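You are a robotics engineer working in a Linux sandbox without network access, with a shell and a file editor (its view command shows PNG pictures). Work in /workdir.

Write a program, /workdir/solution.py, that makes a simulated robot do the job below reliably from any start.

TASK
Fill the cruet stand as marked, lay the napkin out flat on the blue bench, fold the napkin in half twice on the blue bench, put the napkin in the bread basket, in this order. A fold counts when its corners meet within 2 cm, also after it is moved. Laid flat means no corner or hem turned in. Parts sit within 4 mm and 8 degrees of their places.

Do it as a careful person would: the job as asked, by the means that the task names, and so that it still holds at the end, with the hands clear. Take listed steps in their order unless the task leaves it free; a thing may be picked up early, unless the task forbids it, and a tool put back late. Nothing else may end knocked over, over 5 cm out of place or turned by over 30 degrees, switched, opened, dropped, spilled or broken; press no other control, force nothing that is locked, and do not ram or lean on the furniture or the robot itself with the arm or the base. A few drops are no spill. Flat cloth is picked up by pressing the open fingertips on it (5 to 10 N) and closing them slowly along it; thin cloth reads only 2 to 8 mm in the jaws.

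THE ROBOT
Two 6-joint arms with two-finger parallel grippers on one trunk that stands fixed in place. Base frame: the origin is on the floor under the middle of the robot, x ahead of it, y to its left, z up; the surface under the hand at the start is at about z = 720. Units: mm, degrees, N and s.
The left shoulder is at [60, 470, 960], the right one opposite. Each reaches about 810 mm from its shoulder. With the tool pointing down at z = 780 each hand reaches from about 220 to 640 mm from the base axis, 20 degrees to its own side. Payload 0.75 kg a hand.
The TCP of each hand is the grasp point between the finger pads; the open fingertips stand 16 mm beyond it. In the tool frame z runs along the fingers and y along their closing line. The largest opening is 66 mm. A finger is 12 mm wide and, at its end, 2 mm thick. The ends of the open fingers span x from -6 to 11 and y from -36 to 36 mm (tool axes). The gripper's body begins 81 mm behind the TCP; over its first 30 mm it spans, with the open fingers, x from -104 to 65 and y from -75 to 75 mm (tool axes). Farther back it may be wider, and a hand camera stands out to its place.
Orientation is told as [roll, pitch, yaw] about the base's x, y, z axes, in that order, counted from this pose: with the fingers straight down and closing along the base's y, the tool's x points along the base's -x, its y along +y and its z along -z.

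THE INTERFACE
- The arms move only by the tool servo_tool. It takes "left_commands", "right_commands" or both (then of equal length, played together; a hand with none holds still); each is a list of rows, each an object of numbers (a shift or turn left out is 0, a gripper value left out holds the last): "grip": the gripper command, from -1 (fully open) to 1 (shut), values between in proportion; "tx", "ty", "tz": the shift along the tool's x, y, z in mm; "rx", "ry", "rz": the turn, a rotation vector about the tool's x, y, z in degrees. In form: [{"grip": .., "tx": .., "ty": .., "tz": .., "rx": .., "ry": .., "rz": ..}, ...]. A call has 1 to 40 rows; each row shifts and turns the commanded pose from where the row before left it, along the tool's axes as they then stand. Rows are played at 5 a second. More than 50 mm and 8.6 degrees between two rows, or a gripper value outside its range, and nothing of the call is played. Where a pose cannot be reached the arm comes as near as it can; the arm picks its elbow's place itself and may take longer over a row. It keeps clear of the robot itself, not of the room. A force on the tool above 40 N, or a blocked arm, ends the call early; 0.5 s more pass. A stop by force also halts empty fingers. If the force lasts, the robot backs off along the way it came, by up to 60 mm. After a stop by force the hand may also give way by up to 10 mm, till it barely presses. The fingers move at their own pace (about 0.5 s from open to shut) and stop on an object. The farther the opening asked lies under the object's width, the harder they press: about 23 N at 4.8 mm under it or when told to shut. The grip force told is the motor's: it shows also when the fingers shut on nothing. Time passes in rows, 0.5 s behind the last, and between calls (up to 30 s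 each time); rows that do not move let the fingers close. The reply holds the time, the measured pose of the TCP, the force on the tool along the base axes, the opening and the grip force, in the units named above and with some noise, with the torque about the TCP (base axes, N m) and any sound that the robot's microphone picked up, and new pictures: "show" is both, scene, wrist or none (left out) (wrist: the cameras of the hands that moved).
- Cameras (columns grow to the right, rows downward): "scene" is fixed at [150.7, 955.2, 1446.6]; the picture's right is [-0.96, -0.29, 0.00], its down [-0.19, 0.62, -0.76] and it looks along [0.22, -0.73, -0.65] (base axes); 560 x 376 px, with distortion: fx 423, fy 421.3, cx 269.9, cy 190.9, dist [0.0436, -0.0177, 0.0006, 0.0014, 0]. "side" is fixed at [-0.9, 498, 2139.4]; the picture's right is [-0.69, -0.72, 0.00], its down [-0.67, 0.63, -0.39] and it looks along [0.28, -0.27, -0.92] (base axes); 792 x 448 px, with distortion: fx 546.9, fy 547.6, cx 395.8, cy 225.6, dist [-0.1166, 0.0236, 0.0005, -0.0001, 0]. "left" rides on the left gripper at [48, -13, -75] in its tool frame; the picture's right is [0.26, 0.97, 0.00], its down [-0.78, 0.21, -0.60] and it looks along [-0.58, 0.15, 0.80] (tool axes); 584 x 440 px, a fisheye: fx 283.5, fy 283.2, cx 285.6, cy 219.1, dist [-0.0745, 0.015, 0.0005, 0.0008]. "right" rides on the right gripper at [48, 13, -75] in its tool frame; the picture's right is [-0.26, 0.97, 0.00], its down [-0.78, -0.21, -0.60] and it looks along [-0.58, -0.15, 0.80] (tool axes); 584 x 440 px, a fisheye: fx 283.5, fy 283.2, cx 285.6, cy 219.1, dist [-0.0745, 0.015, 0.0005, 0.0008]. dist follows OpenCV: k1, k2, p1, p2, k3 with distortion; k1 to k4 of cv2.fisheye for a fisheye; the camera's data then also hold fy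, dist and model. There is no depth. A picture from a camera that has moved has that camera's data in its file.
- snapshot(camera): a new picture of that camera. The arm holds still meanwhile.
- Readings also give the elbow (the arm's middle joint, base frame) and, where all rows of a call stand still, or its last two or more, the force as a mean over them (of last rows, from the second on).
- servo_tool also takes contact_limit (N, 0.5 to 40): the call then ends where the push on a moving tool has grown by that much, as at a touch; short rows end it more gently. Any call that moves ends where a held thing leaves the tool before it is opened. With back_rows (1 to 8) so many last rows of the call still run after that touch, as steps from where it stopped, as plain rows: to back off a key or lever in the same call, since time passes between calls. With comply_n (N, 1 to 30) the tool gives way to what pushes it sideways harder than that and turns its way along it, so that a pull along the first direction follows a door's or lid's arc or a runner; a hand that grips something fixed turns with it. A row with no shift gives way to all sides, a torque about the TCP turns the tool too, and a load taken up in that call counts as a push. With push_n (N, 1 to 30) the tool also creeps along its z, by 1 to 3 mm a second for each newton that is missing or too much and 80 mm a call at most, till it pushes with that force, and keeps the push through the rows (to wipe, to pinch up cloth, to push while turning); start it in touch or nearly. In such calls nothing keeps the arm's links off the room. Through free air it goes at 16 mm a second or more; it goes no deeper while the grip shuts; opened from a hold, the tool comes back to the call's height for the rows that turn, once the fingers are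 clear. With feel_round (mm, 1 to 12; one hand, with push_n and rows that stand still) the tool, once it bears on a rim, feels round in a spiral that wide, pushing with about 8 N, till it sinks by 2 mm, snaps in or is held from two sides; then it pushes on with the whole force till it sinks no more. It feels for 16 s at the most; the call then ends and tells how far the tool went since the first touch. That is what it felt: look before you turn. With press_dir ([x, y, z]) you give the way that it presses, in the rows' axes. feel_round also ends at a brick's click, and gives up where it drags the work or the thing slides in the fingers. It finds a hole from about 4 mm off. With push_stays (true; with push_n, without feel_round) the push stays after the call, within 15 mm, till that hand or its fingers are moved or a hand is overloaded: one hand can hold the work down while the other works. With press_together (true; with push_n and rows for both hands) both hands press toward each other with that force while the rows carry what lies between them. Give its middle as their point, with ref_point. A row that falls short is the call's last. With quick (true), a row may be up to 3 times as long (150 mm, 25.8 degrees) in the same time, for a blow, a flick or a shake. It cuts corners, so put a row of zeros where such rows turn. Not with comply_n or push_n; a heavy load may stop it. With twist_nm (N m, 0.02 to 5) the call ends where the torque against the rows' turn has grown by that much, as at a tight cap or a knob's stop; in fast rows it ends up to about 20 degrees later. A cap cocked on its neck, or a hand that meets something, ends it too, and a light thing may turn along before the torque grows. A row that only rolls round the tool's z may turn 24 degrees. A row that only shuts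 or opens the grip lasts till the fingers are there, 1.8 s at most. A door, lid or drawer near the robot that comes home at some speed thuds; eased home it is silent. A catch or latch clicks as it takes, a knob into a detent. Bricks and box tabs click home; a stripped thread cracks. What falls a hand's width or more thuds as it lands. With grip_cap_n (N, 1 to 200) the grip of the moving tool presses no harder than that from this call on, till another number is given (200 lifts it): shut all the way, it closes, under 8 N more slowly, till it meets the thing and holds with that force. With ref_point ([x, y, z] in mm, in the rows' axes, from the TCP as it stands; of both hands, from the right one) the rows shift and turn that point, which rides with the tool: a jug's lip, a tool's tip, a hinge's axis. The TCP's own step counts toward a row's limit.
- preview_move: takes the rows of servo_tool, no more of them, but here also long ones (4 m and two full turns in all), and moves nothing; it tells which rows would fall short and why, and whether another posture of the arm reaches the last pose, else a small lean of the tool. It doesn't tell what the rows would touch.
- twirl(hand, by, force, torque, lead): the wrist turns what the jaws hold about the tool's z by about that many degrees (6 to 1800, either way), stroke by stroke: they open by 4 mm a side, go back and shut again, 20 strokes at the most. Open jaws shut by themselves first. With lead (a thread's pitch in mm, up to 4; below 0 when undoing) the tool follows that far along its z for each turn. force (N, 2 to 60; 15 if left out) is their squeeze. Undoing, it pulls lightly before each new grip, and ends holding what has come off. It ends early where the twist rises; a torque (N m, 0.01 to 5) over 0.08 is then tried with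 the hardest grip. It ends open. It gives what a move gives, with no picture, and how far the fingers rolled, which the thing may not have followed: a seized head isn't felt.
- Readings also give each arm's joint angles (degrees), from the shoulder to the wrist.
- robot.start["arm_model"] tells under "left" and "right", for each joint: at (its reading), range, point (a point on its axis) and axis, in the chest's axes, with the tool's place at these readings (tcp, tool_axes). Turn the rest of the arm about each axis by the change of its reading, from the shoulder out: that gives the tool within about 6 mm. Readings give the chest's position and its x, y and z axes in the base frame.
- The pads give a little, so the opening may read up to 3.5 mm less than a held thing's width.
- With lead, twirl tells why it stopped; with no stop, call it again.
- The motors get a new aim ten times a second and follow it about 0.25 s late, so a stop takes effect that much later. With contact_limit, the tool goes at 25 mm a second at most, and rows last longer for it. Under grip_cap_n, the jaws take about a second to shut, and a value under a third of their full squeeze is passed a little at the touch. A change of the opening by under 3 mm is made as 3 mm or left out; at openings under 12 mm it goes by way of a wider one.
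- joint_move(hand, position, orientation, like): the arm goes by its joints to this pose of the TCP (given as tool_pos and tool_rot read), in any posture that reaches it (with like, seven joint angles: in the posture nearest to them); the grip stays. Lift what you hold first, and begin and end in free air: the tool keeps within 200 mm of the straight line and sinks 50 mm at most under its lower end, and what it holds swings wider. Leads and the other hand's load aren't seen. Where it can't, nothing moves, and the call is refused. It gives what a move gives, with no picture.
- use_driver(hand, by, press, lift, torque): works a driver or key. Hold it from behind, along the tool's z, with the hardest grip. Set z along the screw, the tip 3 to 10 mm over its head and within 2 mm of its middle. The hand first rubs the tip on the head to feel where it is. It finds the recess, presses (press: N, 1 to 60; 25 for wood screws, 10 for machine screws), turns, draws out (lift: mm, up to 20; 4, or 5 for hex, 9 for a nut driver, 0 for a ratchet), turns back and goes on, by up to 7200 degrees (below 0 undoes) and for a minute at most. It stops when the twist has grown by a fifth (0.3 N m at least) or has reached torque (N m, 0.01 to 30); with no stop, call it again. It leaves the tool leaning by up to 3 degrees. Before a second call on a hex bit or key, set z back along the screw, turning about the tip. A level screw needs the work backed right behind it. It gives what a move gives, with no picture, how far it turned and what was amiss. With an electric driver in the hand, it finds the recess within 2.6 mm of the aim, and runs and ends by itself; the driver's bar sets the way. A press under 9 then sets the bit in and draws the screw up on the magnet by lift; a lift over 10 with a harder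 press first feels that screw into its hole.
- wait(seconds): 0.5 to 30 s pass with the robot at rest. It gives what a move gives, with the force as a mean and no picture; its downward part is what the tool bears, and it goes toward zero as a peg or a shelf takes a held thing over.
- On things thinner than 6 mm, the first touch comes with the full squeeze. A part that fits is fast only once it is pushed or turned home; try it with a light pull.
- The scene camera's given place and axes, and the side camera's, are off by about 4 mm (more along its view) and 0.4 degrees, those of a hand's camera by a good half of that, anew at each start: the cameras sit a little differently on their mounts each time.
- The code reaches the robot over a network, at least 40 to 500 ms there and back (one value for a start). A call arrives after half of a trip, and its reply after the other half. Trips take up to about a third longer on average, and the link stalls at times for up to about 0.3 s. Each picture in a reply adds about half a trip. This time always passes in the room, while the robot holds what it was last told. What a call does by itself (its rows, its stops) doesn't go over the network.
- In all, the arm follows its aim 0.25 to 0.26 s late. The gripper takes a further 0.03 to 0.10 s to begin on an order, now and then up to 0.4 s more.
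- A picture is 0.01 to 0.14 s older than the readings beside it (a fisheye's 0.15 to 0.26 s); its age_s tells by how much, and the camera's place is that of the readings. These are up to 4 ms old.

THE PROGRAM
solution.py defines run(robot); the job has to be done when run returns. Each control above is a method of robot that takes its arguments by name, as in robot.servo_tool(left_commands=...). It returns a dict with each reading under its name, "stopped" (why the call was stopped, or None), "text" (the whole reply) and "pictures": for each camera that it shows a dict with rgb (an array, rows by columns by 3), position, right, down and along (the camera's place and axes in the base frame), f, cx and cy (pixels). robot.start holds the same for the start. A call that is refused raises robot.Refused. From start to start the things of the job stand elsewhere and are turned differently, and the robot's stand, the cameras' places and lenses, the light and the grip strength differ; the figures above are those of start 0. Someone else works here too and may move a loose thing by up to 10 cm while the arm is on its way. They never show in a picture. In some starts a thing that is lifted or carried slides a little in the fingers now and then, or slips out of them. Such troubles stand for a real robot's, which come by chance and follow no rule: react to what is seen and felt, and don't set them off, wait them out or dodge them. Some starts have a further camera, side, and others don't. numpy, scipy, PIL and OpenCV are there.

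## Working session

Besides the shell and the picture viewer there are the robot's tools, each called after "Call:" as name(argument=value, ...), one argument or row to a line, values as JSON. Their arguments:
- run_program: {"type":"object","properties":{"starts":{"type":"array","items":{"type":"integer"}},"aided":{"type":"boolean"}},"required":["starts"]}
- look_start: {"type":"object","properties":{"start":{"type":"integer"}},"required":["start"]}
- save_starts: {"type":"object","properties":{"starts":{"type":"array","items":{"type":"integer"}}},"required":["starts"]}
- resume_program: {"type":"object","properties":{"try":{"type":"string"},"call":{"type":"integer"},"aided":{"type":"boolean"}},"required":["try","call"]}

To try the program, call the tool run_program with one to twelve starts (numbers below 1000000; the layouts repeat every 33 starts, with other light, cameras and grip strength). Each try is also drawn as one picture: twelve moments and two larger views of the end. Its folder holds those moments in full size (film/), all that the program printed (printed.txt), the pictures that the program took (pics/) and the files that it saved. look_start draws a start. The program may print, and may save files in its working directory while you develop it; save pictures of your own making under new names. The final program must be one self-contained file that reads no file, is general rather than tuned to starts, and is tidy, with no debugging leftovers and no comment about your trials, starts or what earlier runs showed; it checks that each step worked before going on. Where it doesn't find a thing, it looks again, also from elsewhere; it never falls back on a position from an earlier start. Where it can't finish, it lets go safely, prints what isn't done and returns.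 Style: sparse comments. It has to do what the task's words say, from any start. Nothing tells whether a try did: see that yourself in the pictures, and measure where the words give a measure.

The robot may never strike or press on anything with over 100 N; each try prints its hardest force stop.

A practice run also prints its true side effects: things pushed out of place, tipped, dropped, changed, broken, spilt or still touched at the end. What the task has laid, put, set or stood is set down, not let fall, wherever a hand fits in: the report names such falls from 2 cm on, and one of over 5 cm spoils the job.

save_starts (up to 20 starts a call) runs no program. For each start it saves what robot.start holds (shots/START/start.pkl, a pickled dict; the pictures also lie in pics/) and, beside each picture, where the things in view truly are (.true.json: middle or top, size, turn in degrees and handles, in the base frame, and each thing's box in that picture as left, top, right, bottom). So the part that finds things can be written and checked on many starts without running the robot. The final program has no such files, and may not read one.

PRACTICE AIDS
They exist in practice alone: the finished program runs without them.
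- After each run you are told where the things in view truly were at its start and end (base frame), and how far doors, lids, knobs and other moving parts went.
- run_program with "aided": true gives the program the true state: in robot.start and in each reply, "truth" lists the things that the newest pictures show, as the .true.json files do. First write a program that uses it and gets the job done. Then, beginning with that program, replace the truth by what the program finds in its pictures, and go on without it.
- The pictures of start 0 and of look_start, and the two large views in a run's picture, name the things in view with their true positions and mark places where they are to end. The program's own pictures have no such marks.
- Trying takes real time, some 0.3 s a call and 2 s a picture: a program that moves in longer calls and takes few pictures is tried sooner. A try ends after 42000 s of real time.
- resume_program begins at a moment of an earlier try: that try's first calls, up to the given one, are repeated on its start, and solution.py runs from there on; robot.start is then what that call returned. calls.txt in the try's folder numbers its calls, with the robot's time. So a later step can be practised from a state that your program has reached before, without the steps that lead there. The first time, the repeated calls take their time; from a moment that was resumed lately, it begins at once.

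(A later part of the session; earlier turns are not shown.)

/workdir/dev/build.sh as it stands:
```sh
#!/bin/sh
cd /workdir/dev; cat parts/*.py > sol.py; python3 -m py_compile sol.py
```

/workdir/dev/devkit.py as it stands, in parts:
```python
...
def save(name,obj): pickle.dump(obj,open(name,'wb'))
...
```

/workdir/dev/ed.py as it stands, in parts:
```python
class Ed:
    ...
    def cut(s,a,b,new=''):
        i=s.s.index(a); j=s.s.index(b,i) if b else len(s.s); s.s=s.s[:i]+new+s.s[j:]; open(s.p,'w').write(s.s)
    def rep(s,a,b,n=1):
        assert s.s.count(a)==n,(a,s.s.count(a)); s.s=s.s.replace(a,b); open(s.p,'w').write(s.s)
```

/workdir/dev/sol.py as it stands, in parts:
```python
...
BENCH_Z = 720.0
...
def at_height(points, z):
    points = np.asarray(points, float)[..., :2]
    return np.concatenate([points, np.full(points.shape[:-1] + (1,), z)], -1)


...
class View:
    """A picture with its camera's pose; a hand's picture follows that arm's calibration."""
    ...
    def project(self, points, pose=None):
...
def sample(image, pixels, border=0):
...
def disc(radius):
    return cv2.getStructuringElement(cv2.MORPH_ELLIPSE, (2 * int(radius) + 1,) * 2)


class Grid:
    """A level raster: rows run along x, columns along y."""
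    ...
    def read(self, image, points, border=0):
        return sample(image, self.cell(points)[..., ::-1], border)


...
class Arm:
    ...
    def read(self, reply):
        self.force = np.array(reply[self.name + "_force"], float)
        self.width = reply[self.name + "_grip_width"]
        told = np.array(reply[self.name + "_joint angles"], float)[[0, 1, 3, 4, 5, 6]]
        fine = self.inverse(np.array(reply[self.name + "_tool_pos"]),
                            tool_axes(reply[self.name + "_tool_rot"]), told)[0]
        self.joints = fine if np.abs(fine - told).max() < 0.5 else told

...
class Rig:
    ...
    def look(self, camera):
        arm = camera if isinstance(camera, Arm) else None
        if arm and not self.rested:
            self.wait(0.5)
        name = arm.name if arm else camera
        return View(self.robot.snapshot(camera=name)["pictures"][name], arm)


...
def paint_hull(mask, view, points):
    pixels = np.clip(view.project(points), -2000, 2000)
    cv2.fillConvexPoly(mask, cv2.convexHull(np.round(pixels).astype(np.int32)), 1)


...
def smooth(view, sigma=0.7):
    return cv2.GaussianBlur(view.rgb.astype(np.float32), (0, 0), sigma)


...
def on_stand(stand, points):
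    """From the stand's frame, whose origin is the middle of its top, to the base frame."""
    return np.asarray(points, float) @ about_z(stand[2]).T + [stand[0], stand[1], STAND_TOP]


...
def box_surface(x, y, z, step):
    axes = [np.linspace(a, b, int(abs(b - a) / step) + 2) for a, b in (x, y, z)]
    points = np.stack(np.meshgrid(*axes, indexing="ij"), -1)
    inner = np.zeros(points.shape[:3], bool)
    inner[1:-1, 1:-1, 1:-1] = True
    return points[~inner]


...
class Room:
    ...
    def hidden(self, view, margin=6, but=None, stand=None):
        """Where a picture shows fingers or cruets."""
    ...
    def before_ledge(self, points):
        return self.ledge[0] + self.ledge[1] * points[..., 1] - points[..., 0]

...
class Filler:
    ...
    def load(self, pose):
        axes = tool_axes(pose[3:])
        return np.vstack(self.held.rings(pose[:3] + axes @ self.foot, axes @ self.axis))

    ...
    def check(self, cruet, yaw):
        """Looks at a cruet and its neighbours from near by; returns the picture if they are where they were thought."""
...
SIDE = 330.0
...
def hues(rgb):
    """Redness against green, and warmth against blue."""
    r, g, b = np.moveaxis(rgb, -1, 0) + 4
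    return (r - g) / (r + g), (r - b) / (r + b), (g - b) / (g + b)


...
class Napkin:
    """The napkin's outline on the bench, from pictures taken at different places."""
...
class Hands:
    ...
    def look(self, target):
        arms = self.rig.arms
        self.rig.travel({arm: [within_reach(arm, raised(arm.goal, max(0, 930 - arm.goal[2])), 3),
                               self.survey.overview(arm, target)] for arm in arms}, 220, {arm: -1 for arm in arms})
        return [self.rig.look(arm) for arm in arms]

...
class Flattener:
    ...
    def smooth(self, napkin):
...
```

View /workdir/dev/o.png

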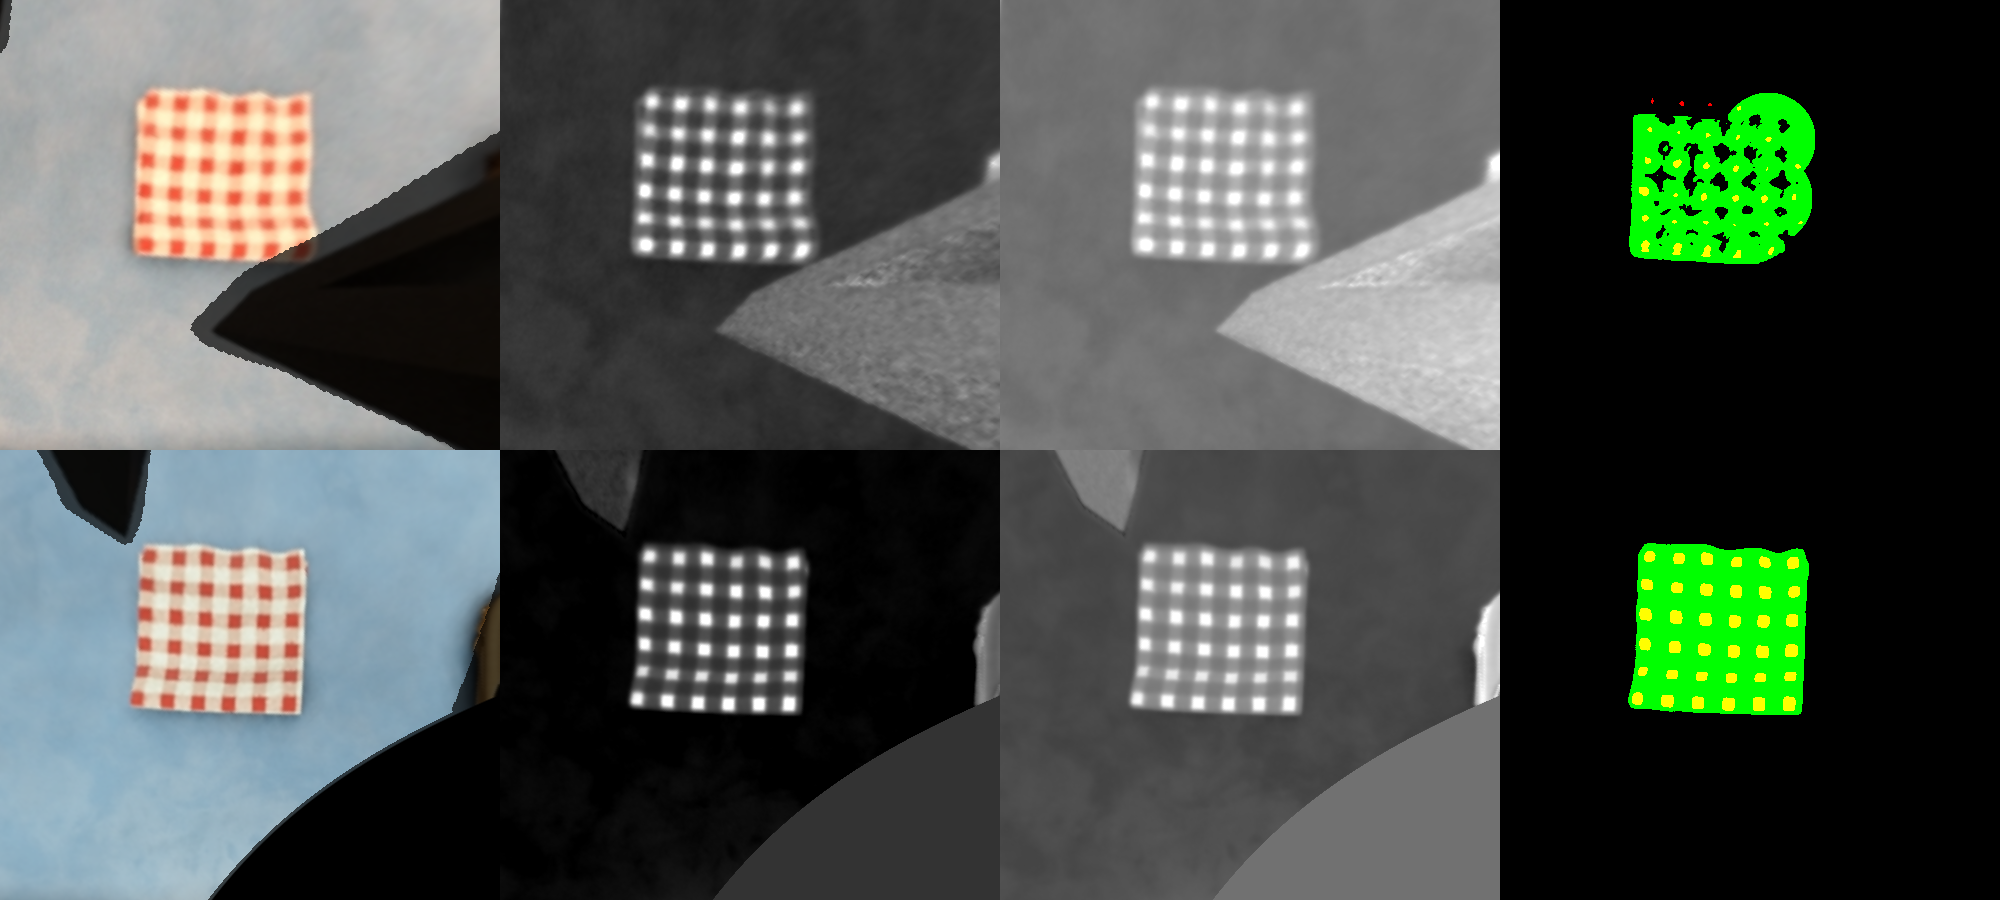

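```bash
cd /workdir/dev; grep -n "smooth(\|hues(" parts/*.py; grep -n "def smooth" -A8 parts/10_base.py parts/[2345]*.py; grep -n "def look" -A22 parts/10_base.py; cat > p2.py <<'E'
import sol,pickle,glob,sys
from sol import *
grid=Grid((150,-560),(780,480),2.0)
def white_of(v,room):
    points=at_height(grid.points,BENCH_Z+3); pixels=v.project(points); rgb=sample(smooth(v,.5),pixels)
    shown=(sample(room.hidden(v,4),pixels,1)==0)&(room.before_ledge(points)>6)&(points[...,0]>room.front+3)
    red,warm,yellow=hues(rgb)
    checks=shown&(red>0.22)&(yellow<0.3*red+0.1)&(rgb[...,0]>45)
    checks=cv2.morphologyEx(checks.astype(np.uint8),cv2.MORPH_OPEN,disc(1))
    body=cv2.morphologyEx(checks,cv2.MORPH_CLOSE,disc(14))>0
    body&=shown
    if body.sum()<200: return None
    w=body&(red<np.percentile(red[body],20))
    return np.median(rgb[w],0),np.median(rgb[checks>0],0),body.sum()
for r in sorted(glob.glob('../runs/15[4-7]_*')+glob.glob('../runs/14[89]_*')):
    fs=sorted(glob.glob(r+'/look*.pkl'))
    if len(fs)<4: continue
    out=[[],[]]
    for f in fs[::max(1,len(fs)//3)][:4]:
        d=pickle.load(open(f,'rb'))
        for v in d['views']:
            w=white_of(v,d['room'])
            if w: out[v.arm.side<0].append([*hues(w[0]),w[0][0]/255,*hues(w[1])])
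    for k in (0,1):
        a=np.array(out[k])
        if len(a): print(r[8:],k,np.median(a,0).round(2),np.ptp(a,axis=0).round(2)[:4])
E
time python3 -W ignore p2.py
```

```text
parts/20_stand.py:54:def smooth(view, sigma=0.7):
parts/20_stand.py:113:    wood = sample(smooth(view) @ np.float32([0.8, 0.5, -0.55]), pixels)
parts/20_stand.py:141:        image = smooth(view)
parts/40_things.py:49:        logs = np.log(smooth(view, 0.6) + 12)
parts/40_things.py:114:    images, masks = [smooth(view, 0.6) for view in views], [blind(view, 3) for view in views]
parts/40_things.py:199:    colours = sample(np.log(smooth(view, 1.0) + 20), view.project(points))
parts/60_napkin.py:10:def hues(rgb):
parts/60_napkin.py:32:    rgb = sample(smooth(view, 0.5), pixels)
parts/60_napkin.py:36:    red, warm, yellow = hues(rgb)
parts/70_cloth.py:453:            rgb = sample(smooth(view, 0.5), pixels)
parts/70_cloth.py:454:            red, warm, _ = hues(rgb)
parts/70_cloth.py:614:                if not (self.wipe(napkin) or self.smooth(napkin)):
parts/70_cloth.py:645:    def smooth(self, napkin):
parts/75_scoop.py:21:    rgb = sample(smooth(view, 0.8), view.project(points))
parts/75_scoop.py:22:    red, warm, _ = hues(rgb)
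parts/75_scoop.py:204:        warm = hues(sample(smooth(view, 1), view.project(points)))[1]
parts/20_stand.py:54:def smooth(view, sigma=0.7):
parts/20_stand.py-55-    return cv2.GaussianBlur(view.rgb.astype(np.float32), (0, 0), sigma)
parts/20_stand.py-56-
parts/20_stand.py-57-
parts/20_stand.py-58-def circle(count):
parts/20_stand.py-59-    angles = np.linspace(0, 2 * np.pi, count, endpoint=False)
parts/20_stand.py-60-    return np.stack([np.cos(angles), np.sin(angles), np.zeros(count)], -1)
parts/20_stand.py-61-
parts/20_stand.py-62-
405:    def look(self, camera):
406-        arm = camera if isinstance(camera, Arm) else None
407-        if arm and not self.rested:
408-            self.wait(0.5)
409-        name = arm.name if arm else camera
410-        return View(self.robot.snapshot(camera=name)["pictures"][name], arm)
148_start67 0 [0.   0.01 0.01 1.   0.38 0.44 0.07] [0.01 0.02 0.02 0.  ]
148_start67 1 [0.   0.02 0.01 0.85 0.34 0.37 0.04] [0.02 0.02 0.   0.09]
148_start68 0 [0.05 0.09 0.04 0.84 0.34 0.4  0.07] [0.01 0.02 0.01 0.09]
148_start68 1 [0.05 0.09 0.05 0.81 0.37 0.44 0.09] [0.04 0.05 0.01 0.08]
148_start69 0 [0.05 0.12 0.07 0.93 0.36 0.46 0.12] [0.02 0.03 0.01 0.06]
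148_start69 1 [0.04 0.1  0.06 0.99 0.36 0.45 0.11] [0.06 0.07 0.01 0.09]
155_start73 0 [-0.    0.    0.    1.    0.34  0.4   0.07] [0. 0. 0. 0.]
155_start73 1 [0.03 0.06 0.03 0.86 0.35 0.4  0.06] [0.01 0.02 0.   0.08]
155_start74 0 [0.02 0.04 0.02 1.   0.33 0.39 0.06] [0.02 0.03 0.01 0.1 ]
155_start74 1 [0.01 0.03 0.03 0.9  0.34 0.4  0.07] [0.03 0.04 0.01 0.21]
155_start75 0 [0.04 0.1  0.06 0.96 0.37 0.47 0.12] [0.02 0.02 0.   0.14]
155_start75 1 [0.06 0.13 0.07 0.92 0.35 0.45 0.12] [0.02 0.02 0.   0.03]
156_start76 0 [0.04 0.09 0.04 0.89 0.37 0.45 0.09] [0.01 0.02 0.   0.1 ]
156_start76 1 [0.03 0.06 0.03 0.93 0.39 0.45 0.08] [0.02 0.02 0.   0.08]
156_start77 0 [0.02 0.08 0.06 0.8  0.38 0.48 0.12] [0.01 0.02 0.01 0.09]
156_start77 1 [0.03 0.09 0.06 0.89 0.34 0.44 0.12] [0.02 0.03 0.01 0.01]
157_start78 0 [0.03 0.08 0.05 0.9  0.34 0.44 0.11] [0.02 0.03 0.01 0.05]
157_start78 1 [0.01 0.05 0.04 0.82 0.35 0.43 0.1 ] [0.02 0.03 0.01 0.11]
157_start79 0 [0.01 0.03 0.02 0.85 0.34 0.4  0.07] [0.02 0.03 0.01 0.16]
157_start79 1 [0.05 0.1  0.05 0.95 0.37 0.46 0.1 ] [0.04 0.05 0.01 0.1 ]
157_start80 0 [0.09 0.18 0.09 1.   0.34 0.46 0.14] [0.07 0.08 0.01 0.01]
157_start80 1 [0.01 0.05 0.04 0.97 0.35 0.44 0.11] [0.03 0.04 0.01 0.12]
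real	0m3.568s
user	0m2.415s
sys	0m0.586s
```

```bash
cd /workdir/dev; grep -n "class Arm" -A28 parts/10_base.py; cat > p3.py <<'E'
import sol,pickle,json,sys
from sol import *
from PIL import Image
R='../runs/157_start80/'
def load(n):
    j=json.load(open(R+'pics/'+n+'.json')); j['rgb']=np.array(Image.open(R+'pics/'+n+'.png').convert('RGB')); return View(j)
rows=[]
gain=np.array([1/1.07,1,1.115])
for n in ('722','738','766','788'):
    v=load(n+'_left'); rgb=smooth(v,.8)*gain; red,warm,yellow=hues(rgb)
    g=lambda a,lo,hi:cv2.applyColorMap(np.clip((a-lo)/(hi-lo)*255,0,255).astype(np.uint8),cv2.COLORMAP_TURBO)[...,::-1]
    m=np.stack([(warm>-.05)*255,(warm>0.0)*255,(warm>.03)*255],-1).astype(np.uint8)
    rows.append(np.hstack([np.clip(rgb,0,255).astype(np.uint8),g(warm,-.25,.25),m]))
Image.fromarray(np.vstack(rows)).resize((1314,1320)).save('o.png')
E
python3 -W ignore p3.py
```

```text
185:class Arm:
186-    """Poses are true ones, as [x, y, z, roll, pitch, yaw] with the yaw not wrapped."""
187-
188-    def __init__(self, start, name):
189-        self.name, self.side = name, 1 if name == "left" else -1
190-        model, used = start["arm_model"][name], [0, 1, 3, 4, 5, 6]
191-        points = np.array(model["point"])[used] + start["chest position"]
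192-        self.shoulder = points[1]
193-        self.upper, self.fore = norm(points[2] - points[1]), norm(points[4] - points[2])
194-        self.hand = norm(np.array(model["tcp"]) + start["chest position"] - points[4])
195-        self.crank = np.degrees(np.arccos(self.fore / self.upper))
196-        self.limits = np.array(model["range"])[used]
197-        self.errors = np.zeros(15)  # joint zeros, the camera's shift and turn on its mount, the shoulder's shift
198-        self.grip = -1.0
199-        self.read(start)
200-        self.command = self.joints - self.lag(self.joints)[0]
201-        self.goal = self.pose()
202-
203-    def read(self, reply):
204-        self.force = np.array(reply[self.name + "_force"], float)
205-        self.width = reply[self.name + "_grip_width"]
206-        told = np.array(reply[self.name + "_joint angles"], float)[[0, 1, 3, 4, 5, 6]]
207-        fine = self.inverse(np.array(reply[self.name + "_tool_pos"]),
208-                            tool_axes(reply[self.name + "_tool_rot"]), told)[0]
209-        self.joints = fine if np.abs(fine - told).max() < 0.5 else told
210-
211-    def forward(self, q):
212-        base = about_z(-self.side * q[0])
213-        fore = base @ about_y(q[1] + q[2])
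```

View /workdir/dev/o.png

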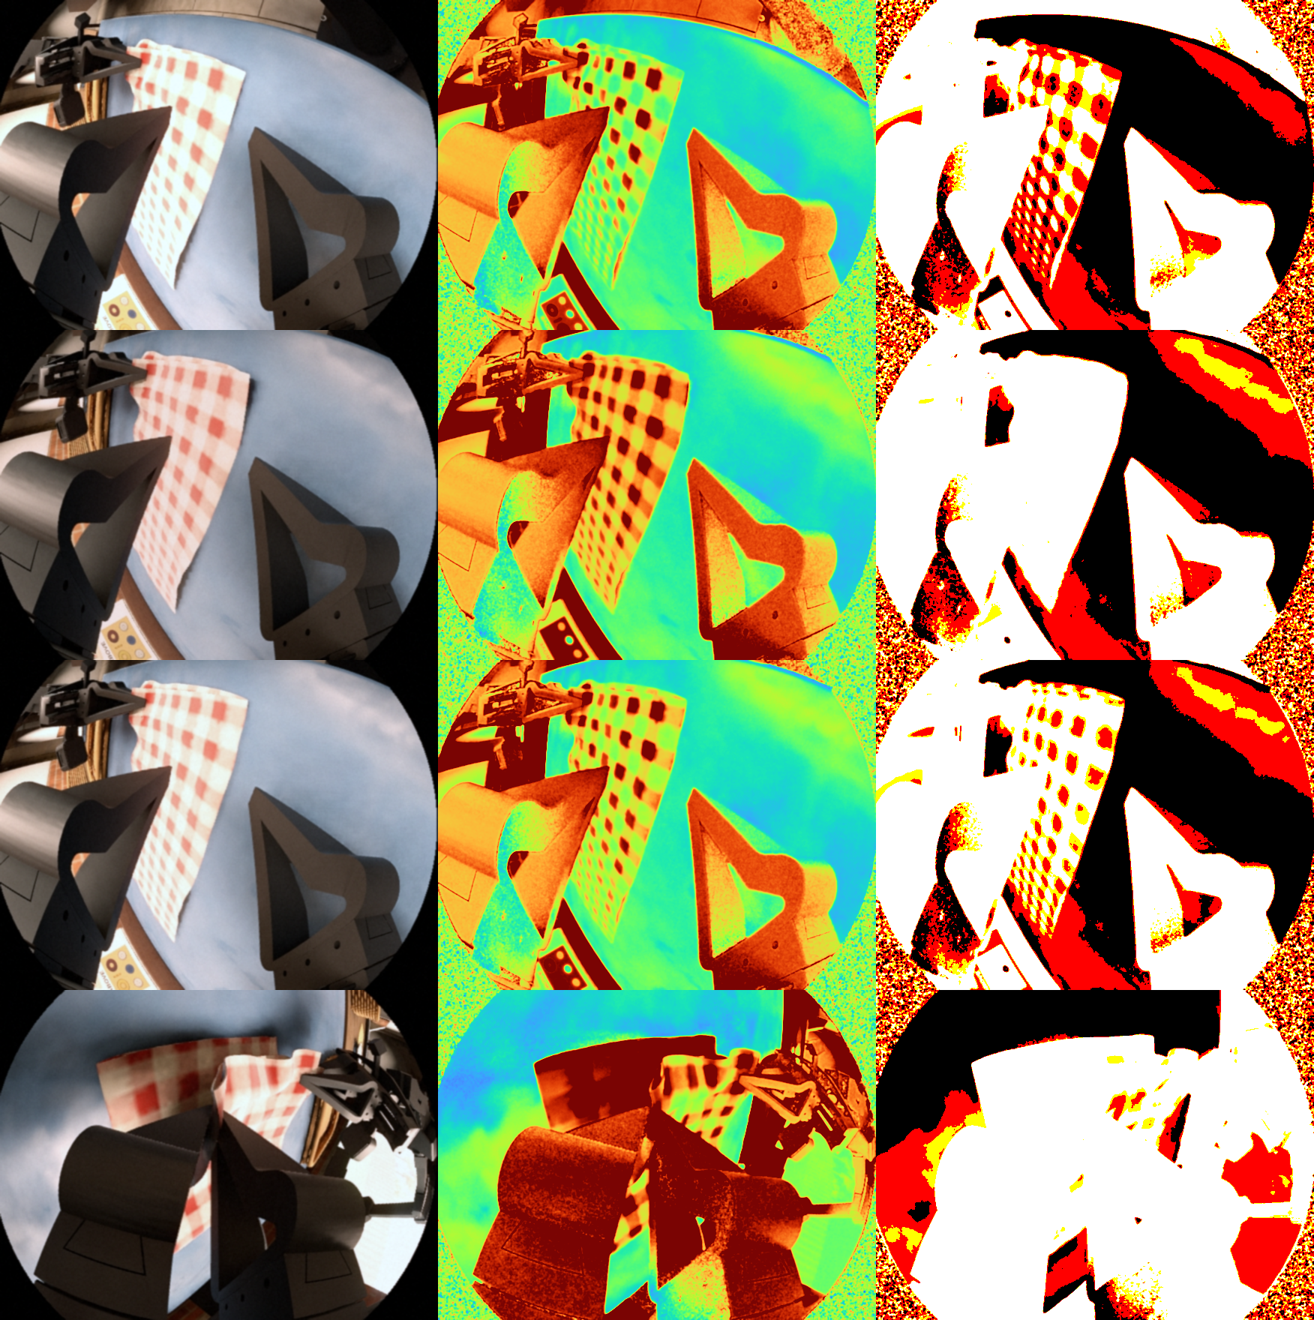

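```bash
cd /workdir/dev; cp -r parts parts_157; cp sol.py sol_157.py; cat > e1.py <<'E'
from ed import Ed
e=Ed('10'); e.rep('''        self.grip = -1.0
        self.read(start)''','''        self.gains = np.ones(3, np.float32)  # the camera's white balance
        self.grip = -1.0
        self.read(start)''')
e=Ed('60')
e.rep('''

def hues(rgb):''','''WHITE = np.float32([1.04, 1, 0.93])


def hues(rgb):''')
e.cut('def cloth_in(view, grid, room, z):','    if checks.sum() * grid.step','''def balanced(view, sigma):
    return np.minimum(smooth(view, sigma) * view.arm.gains, 255)


def bench_in(view, grid, room, z):
    """For each cell: its colour in this picture, whether that shows it at all, and whether it is a red check."""
    points = at_height(grid.points, z)
    pixels = view.project(points)
    rgb = sample(balanced(view, 0.5), pixels)
    hidden = room.hidden(view, 4)
    paint_hull(hidden, view, on_stand(room.stand, box_surface((-85, 85), (-70, 70), (-26, 0), 200)))
    shown = (sample(hidden, pixels, 1) == 0) & (room.before_ledge(points) > 6) & (points[..., 0] > room.front + 3)
    red, _, yellow = hues(rgb)
    checks = shown & (red > 0.24) & (yellow < 0.5 * red) & (rgb[..., 0] > 45)
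    return rgb, shown, cv2.morphologyEx(checks.astype(np.uint8), cv2.MORPH_OPEN, disc(2 / grid.step))


def balance_white(view, room):
    """Sets a hand camera's gains by the white between the napkin's checks."""
    rgb, shown, checks = bench_in(view, Grid((150, -560), (780, 480), 2.0), room, BENCH_Z + 3)
    rgb = rgb[shown & (cv2.morphologyEx(checks, cv2.MORPH_CLOSE, disc(14)) > 0)]
    if len(rgb) > 1000:
        red = hues(rgb)[0]
        gains = view.arm.gains * WHITE / np.median(rgb[red <= np.percentile(red, 12)], 0)
        view.arm.gains = np.minimum(gains / gains.min(), 1.3)


def cloth_in(view, grid, room, z):
    """For each cell: whether this picture shows cloth there, whether it shows the cell at all, and how red."""
    rgb, shown, checks = bench_in(view, grid, room, z)
    red, warm, yellow = hues(rgb)
''')
E
cat ed.py; grep -n "def sample" -A8 parts/*.py
```

```text
class Ed:
    def __init__(s,name):
        import glob; s.p=glob.glob('/workdir/dev/parts/%s*.py'%name)[0]; s.s=open(s.p).read()
    def cut(s,a,b,new=''):
        i=s.s.index(a); j=s.s.index(b,i) if b else len(s.s); s.s=s.s[:i]+new+s.s[j:]; open(s.p,'w').write(s.s)
    def rep(s,a,b,n=1):
        assert s.s.count(a)==n,(a,s.s.count(a)); s.s=s.s.replace(a,b); open(s.p,'w').write(s.s)
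parts/10_base.py:151:def sample(image, pixels, border=0):
parts/10_base.py-152-    grid = np.asarray(pixels, np.float32)
parts/10_base.py-153-    shape = grid.shape[:-1]
parts/10_base.py-154-    count = int(np.prod(shape))
parts/10_base.py-155-    flat = np.zeros((-(-count // 1024) * 1024, 2), np.float32)
parts/10_base.py-156-    flat[:count] = grid.reshape(-1, 2)
parts/10_base.py-157-    values = cv2.remap(image, flat.reshape(-1, 1024, 2), None, cv2.INTER_LINEAR, borderValue=(border,) * 4)
parts/10_base.py-158-    return values.reshape((-1,) + image.shape[2:])[:count].reshape(shape + image.shape[2:])
parts/10_base.py-159-
```

```bash
cd /workdir/dev; python3 - <<'E'
s=open('e1.py').read()
s=s.replace("def bench_in(view, grid, room, z):","def bench_in(view, image, grid, room, z):").replace("sample(balanced(view, 0.5), pixels)","sample(image, pixels)")
s=s.replace("bench_in(view, Grid((150, -560), (780, 480), 2.0), room, BENCH_Z + 3)","bench_in(view, smooth(view, 0.5), Grid(*BENCH_SPAN, 2.0), room, BENCH_Z + 3)")
s=s.replace("gains = view.arm.gains * WHITE","gains = WHITE").replace("bench_in(view, grid, room, z)\n","bench_in(view, balanced(view, 0.5), grid, room, z)\n")
s=s.replace("WHITE = np.float32([1.04, 1, 0.93])\n","WHITE = np.float32([1.04, 1, 0.93])\nBENCH_SPAN = (150, -560), (780, 480)\n")
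s+='''
e.rep("Grid((150, -560), (780, 480), 1.0)","Grid(*BENCH_SPAN, 1.0)")
e=Ed('70')
e.rep("""        return [self.rig.look(arm) for arm in arms]
""","""        views = [self.rig.look(arm) for arm in arms]
        for view in views:
            balance_white(view, self.room)
        return views
""")
e.rep("sample(smooth(view, 0.5), pixels)","sample(balanced(view, 0.5), pixels)")
e=Ed('75')
e.rep("sample(smooth(view, 0.8)","sample(balanced(view, 0.8)"); e.rep("sample(smooth(view, 1)","sample(balanced(view, 1)")
e.rep("least = max(np.percentile(warm, 10) + 0.12, -0.05)","least = np.where(rgb[..., 0] > 225, -0.03, max(np.percentile(warm, 10) + 0.12, -0.05))")
'''
open('e1.py','w').write(s)
E
python3 e1.py && bash build.sh && cat > p4.py <<'E'
import sol,sol_157 as old,pickle,glob,sys
from sol import *
from multiprocessing import Pool
cv2.setNumThreads(1)
def one(f):
    d=pickle.load(open(f,'rb'))
    for v in d['views']: v.arm.gains=np.ones(3,np.float32); balance_white(v,d['room'])
    a,b=old.Napkin(d['views'],d['room']),Napkin(d['views'],d['room'])
    if not(a.area and b.area): return f,a.area,b.area,999,0,0
    da=ndimage.distance_transform_edt(a.mask==0)[b.mask>0].max(); db=ndimage.distance_transform_edt(b.mask==0)[a.mask>0].max()
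    return f,a.area/SIDE**2,b.area/SIDE**2,da,db,[v.arm.gains.round(2).tolist() for v in d['views']]
fs=[f for r in sorted(glob.glob('../runs/15[5-7]_*')+glob.glob('../runs/148_*')) for f in sorted(glob.glob(r+'/look*.pkl'))[::(1 if '80' in r else 3)]]
with Pool(4) as p: R=p.map(one,fs)
for r in R:
    if max(r[3:5])>5: print(r[0][8:],np.round(r[1:5],3),np.round(r[5],2).tolist())
import collections
G=collections.defaultdict(list)
for r in R: G[r[0].split('/')[2]].append(r[2]-r[1])
print({k:np.median(v).round(4) for k,v in G.items()},len(R))
E
nproc; time python3 -W ignore p4.py
```

```text
2
148_start67/look19.pkl [0.244 0.239 1.    6.325] [[1.11, 1.07, 1.0], [1.1, 1.05, 1.0]]
155_start73/look00.pkl [ 0.216  0.239 38.     3.606] [[1.11, 1.07, 1.0], [1.0, 1.02, 1.01]]
155_start73/look03.pkl [ 0.996  1.026 34.132  0.   ] [[1.12, 1.07, 1.0], [1.03, 1.02, 1.0]]
155_start73/look06.pkl [0.335 0.323 2.    6.708] [[1.11, 1.06, 1.0], [1.0, 1.01, 1.0]]
155_start73/look09.pkl [0.3   0.312 8.544 1.   ] [[1.12, 1.07, 1.0], [1.01, 1.02, 1.0]]
155_start73/look12.pkl [ 0.943  0.966 33.     0.   ] [[1.12, 1.07, 1.0], [1.03, 1.02, 1.0]]
155_start73/look15.pkl [0.772 0.776 2.    7.211] [[1.12, 1.07, 1.0], [1.01, 1.02, 1.0]]
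155_start73/look21.pkl [0.469 0.471 2.    6.   ] [[1.11, 1.07, 1.0], [1.0, 1.01, 1.0]]
155_start73/look24.pkl [ 0.332  0.343 26.926  5.099] [[1.12, 1.07, 1.0], [1.01, 1.02, 1.0]]
155_start75/look00.pkl [0.239 0.238 1.    5.385] [[1.0, 1.03, 1.09], [1.0, 1.08, 1.16]]
157_start79/look00.pkl [ 0.159  0.157  1.    13.416] [[1.01, 1.01, 1.0], [1.0, 1.06, 1.11]]
157_start80/look00.pkl [0.222 0.221 9.849 3.606] [[1.0, 1.17, 1.3], [1.0, 1.02, 1.05]]
157_start80/look01.pkl [ 0.479  0.516 36.77   1.   ] [[1.0, 1.05, 1.17], [1.07, 1.03, 1.0]]
157_start80/look04.pkl [ 0.962  0.969 18.358  0.   ] [[1.02, 1.0, 1.1], [1.04, 1.0, 1.0]]
157_start80/look06.pkl [ 0.974  0.98  18.358  0.   ] [[1.0, 1.07, 1.17], [1.04, 1.01, 1.0]]
157_start80/look08.pkl [ 0.766  0.937 41.11   0.   ] [[1.04, 1.0, 1.08], [1.04, 1.01, 1.0]]
157_start80/look15.pkl [0.514 0.515 8.944 0.   ] [[1.0, 1.07, 1.18], [1.04, 1.0, 1.0]]
157_start80/look18.pkl [ 0.229  0.254 25.179  1.   ] [[1.0, 1.02, 1.14], [1.04, 1.0, 1.0]]
157_start80/look19.pkl [0.26  0.257 1.    6.   ] [[1.0, 1.11, 1.24], [1.03, 1.0, 1.01]]
157_start80/look20.pkl [ 0.344  0.377 48.083  0.   ] [[1.0, 1.04, 1.15], [1.03, 1.0, 1.01]]
157_start80/look23.pkl [ 0.281  0.287 14.     1.   ] [[1.0, 1.08, 1.21], [1.03, 1.0, 1.01]]
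157_start80/look24.pkl [ 0.303  0.311 12.207  0.   ] [[1.0, 1.07, 1.18], [1.03, 1.0, 1.0]]
157_start80/look26.pkl [ 0.411  0.422 20.     0.   ] [[1.0, 1.02, 1.13], [1.03, 1.0, 1.0]]
157_start80/look28.pkl [ 0.469  0.475 18.358  1.   ] [[1.0, 1.04, 1.16], [1.03, 1.0, 1.01]]
157_start80/look29.pkl [ 0.305  0.331 59.034  1.   ] [[1.0, 1.08, 1.19], [1.03, 1.0, 1.0]]
157_start80/look31.pkl [0.472 0.474 9.    1.   ] [[1.0, 1.06, 1.19], [1.03, 1.0, 1.01]]
157_start80/look33.pkl [ 0.35   0.363 33.136  1.   ] [[1.0, 1.11, 1.23], [1.03, 1.0, 1.0]]
157_start80/look34.pkl [ 0.613  0.64  18.788  1.   ] [[1.0, 1.16, 1.29], [1.02, 1.0, 1.01]]
157_start80/look39.pkl [0.947 0.949 7.28  0.   ] [[1.0, 1.04, 1.14], [1.04, 1.0, 1.0]]
157_start80/look45.pkl [ 0.975  0.998 34.713  0.   ] [[1.02, 1.0, 1.1], [1.04, 1.0, 1.0]]
157_start80/look62.pkl [ 0.319  0.322 14.213  2.236] [[1.0, 1.13, 1.26], [1.03, 1.0, 1.01]]
157_start80/look64.pkl [0.987 0.99  9.434 1.   ] [[1.0, 1.05, 1.15], [1.04, 1.0, 1.0]]
157_start80/look66.pkl [0.993 0.997 9.849 1.   ] [[1.0, 1.06, 1.17], [1.04, 1.0, 1.0]]
157_start80/look67.pkl [ 0.982  0.999 26.87   0.   ] [[1.03, 1.0, 1.09], [1.04, 1.0, 1.0]]
157_start80/look68.pkl [ 0.991  0.996 10.77   1.   ] [[1.0, 1.03, 1.14], [1.05, 1.0, 1.0]]
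157_start80/look70.pkl [ 1.007  1.011 10.77   0.   ] [[1.0, 1.04, 1.15], [1.04, 1.0, 1.0]]
157_start80/look75.pkl [0.509 0.514 9.    1.   ] [[1.0, 1.15, 1.27], [1.07, 1.03, 1.0]]
157_start80/look83.pkl [0.258 0.259 7.    0.   ] [[1.06, 1.01, 1.0], [1.05, 1.01, 1.0]]
{'148_start67': np.float64(0.0016), '148_start68': np.float64(-0.0002), '148_start69': np.float64(-0.0006), '155_start73': np.float64(0.0106), '155_start74': np.float64(0.001), '155_start75': np.float64(-0.0003), '156_start76': np.float64(-0.0002), '156_start77': np.float64(-0.0002), '157_start78': np.float64(-0.0), '157_start79': np.float64(-0.0), '157_start80': np.float64(0.0017)} 149
real	0m47.320s
user	1m26.465s
sys	0m6.694s
```

```bash
cd /workdir/dev; python3 - <<'E'
from ed import Ed
e=Ed('10'); e.rep("self.gains = np.ones(3, np.float32)  # the camera's white balance","self.cast = 1.0  # by how much the camera's green outweighs its blue")
e=Ed('60')
e.rep("WHITE = np.float32([1.04, 1, 0.93])\n","CHECK_TINT = 1.19  # green over blue in the red checks\n")
e.rep("    return np.minimum(smooth(view, sigma) * view.arm.gains, 255)",'''    """A hand's picture without its camera's warm cast."""
    return np.minimum(smooth(view, sigma) * np.float32(view.arm.cast ** np.array([0, 0.6, 1.6])), 255)''')
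e.rep("def bench_in(view, image, grid","def bench_in(view, grid"); e.rep("sample(image, pixels)","sample(balanced(view, 0.5), pixels)")
e.rep("bench_in(view, balanced(view, 0.5), grid","bench_in(view, grid")
e.cut("def balance_white","def cloth_in",'''def learn_cast(view, room):
    rgb, _, checks = bench_in(view, Grid(*BENCH_SPAN, 2.0), room, BENCH_Z + 3)
    if checks.sum() > 100:
        _, green, blue = rgb[checks > 0].T + 4
        view.arm.cast = np.clip(view.arm.cast * np.median(green / blue) / CHECK_TINT, 1, 1.2)


''')
e=Ed('70'); e.rep("balance_white","learn_cast")
s=open('p4.py').read().replace("v.arm.gains=np.ones(3,np.float32); balance_white(v,d['room'])","v.arm.cast=1.; learn_cast(v,d['room']); learn_cast(v,d['room'])").replace("v.arm.gains.round(2).tolist()","v.arm.cast").replace("(1 if '80' in r else 3)","(2 if '80' in r else 4)")
open('p4.py','w').write(s)
E
bash build.sh; time python3 -W ignore p4.py
cat > p5.py <<'E'
import sol,sol_157 as old,pickle,glob,sys
from sol import *
from PIL import Image
T=[]
for a in sys.argv[1:]:
    r,k=a.split(':'); d=pickle.load(open(glob.glob('../runs/15[5-9]*start%s/look%02d.pkl'%(r,int(k)))[0],'rb'))
    for v in d['views']: v.arm.cast=1.; learn_cast(v,d['room']); learn_cast(v,d['room'])
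    A,B=old.Napkin(d['views'],d['room']),Napkin(d['views'],d['room']); v=d['views'][0]
    im=sample(balanced(v,.5),v.project(at_height(B.grid.points,BENCH_Z+3))).astype(np.uint8)
    for N,c in((A,(0,0,255)),(B,(0,200,0))): cv2.drawContours(im,cv2.findContours(N.mask,0,1)[0],-1,c,1)
    T.append(im[::-1,::-1][110:590,240:740])
Image.fromarray(np.vstack([np.hstack(T[i:i+4]) for i in range(0,len(T),4)])).save('o.png')
E
python3 -W ignore p5.py 80:1 80:8 80:18 80:20 80:29 80:45 80:67 73:3
```

```text
155_start73/look00.pkl [0.216 0.217 9.055 1.   ] [1.0, 1.0]
157_start80/look00.pkl [0.222 0.221 9.849 3.606] [1.159999966621399, 1.0399999618530273]
157_start80/look09.pkl [0.93  0.929 2.236 8.544] [1.190000057220459, 1.059999942779541]
157_start80/look15.pkl [0.514 0.515 8.944 1.   ] [1.190000057220459, 1.059999942779541]
157_start80/look19.pkl [0.26  0.256 0.    6.   ] [1.1699999570846558, 1.0399999618530273]
157_start80/look23.pkl [ 0.281  0.286 14.     1.   ] [1.1399999856948853, 1.0499999523162842]
157_start80/look29.pkl [ 0.305  0.331 66.603  1.   ] [1.159999966621399, 1.0499999523162842]
157_start80/look31.pkl [0.472 0.473 9.    1.   ] [1.149999976158142, 1.0499999523162842]
157_start80/look33.pkl [ 0.35   0.362 27.803  1.   ] [1.159999966621399, 1.059999942779541]
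157_start80/look39.pkl [0.947 0.948 7.071 1.   ] [1.190000057220459, 1.059999942779541]
157_start80/look62.pkl [ 0.319  0.322 14.213  2.236] [1.149999976158142, 1.0399999618530273]
157_start80/look64.pkl [0.987 0.989 9.434 1.   ] [1.190000057220459, 1.059999942779541]
157_start80/look67.pkl [ 0.982  0.996 26.87   2.   ] [1.190000057220459, 1.059999942779541]
157_start80/look70.pkl [ 1.007  1.009 10.77   1.   ] [1.1799999475479126, 1.0499999523162842]
157_start80/look83.pkl [0.258 0.255 0.    6.   ] [1.0700000524520874, 1.059999942779541]
{'148_start67': np.float64(0.0), '148_start68': np.float64(0.0), '148_start69': np.float64(-0.001), '155_start73': np.float64(0.0), '155_start74': np.float64(0.0), '155_start75': np.float64(-0.0005), '156_start76': np.float64(-0.0), '156_start77': np.float64(-0.0007), '157_start78': np.float64(-0.0004), '157_start79': np.float64(-0.0001), '157_start80': np.float64(-0.0007)} 100
real	0m35.609s
user	1m4.952s
sys	0m4.622s
```

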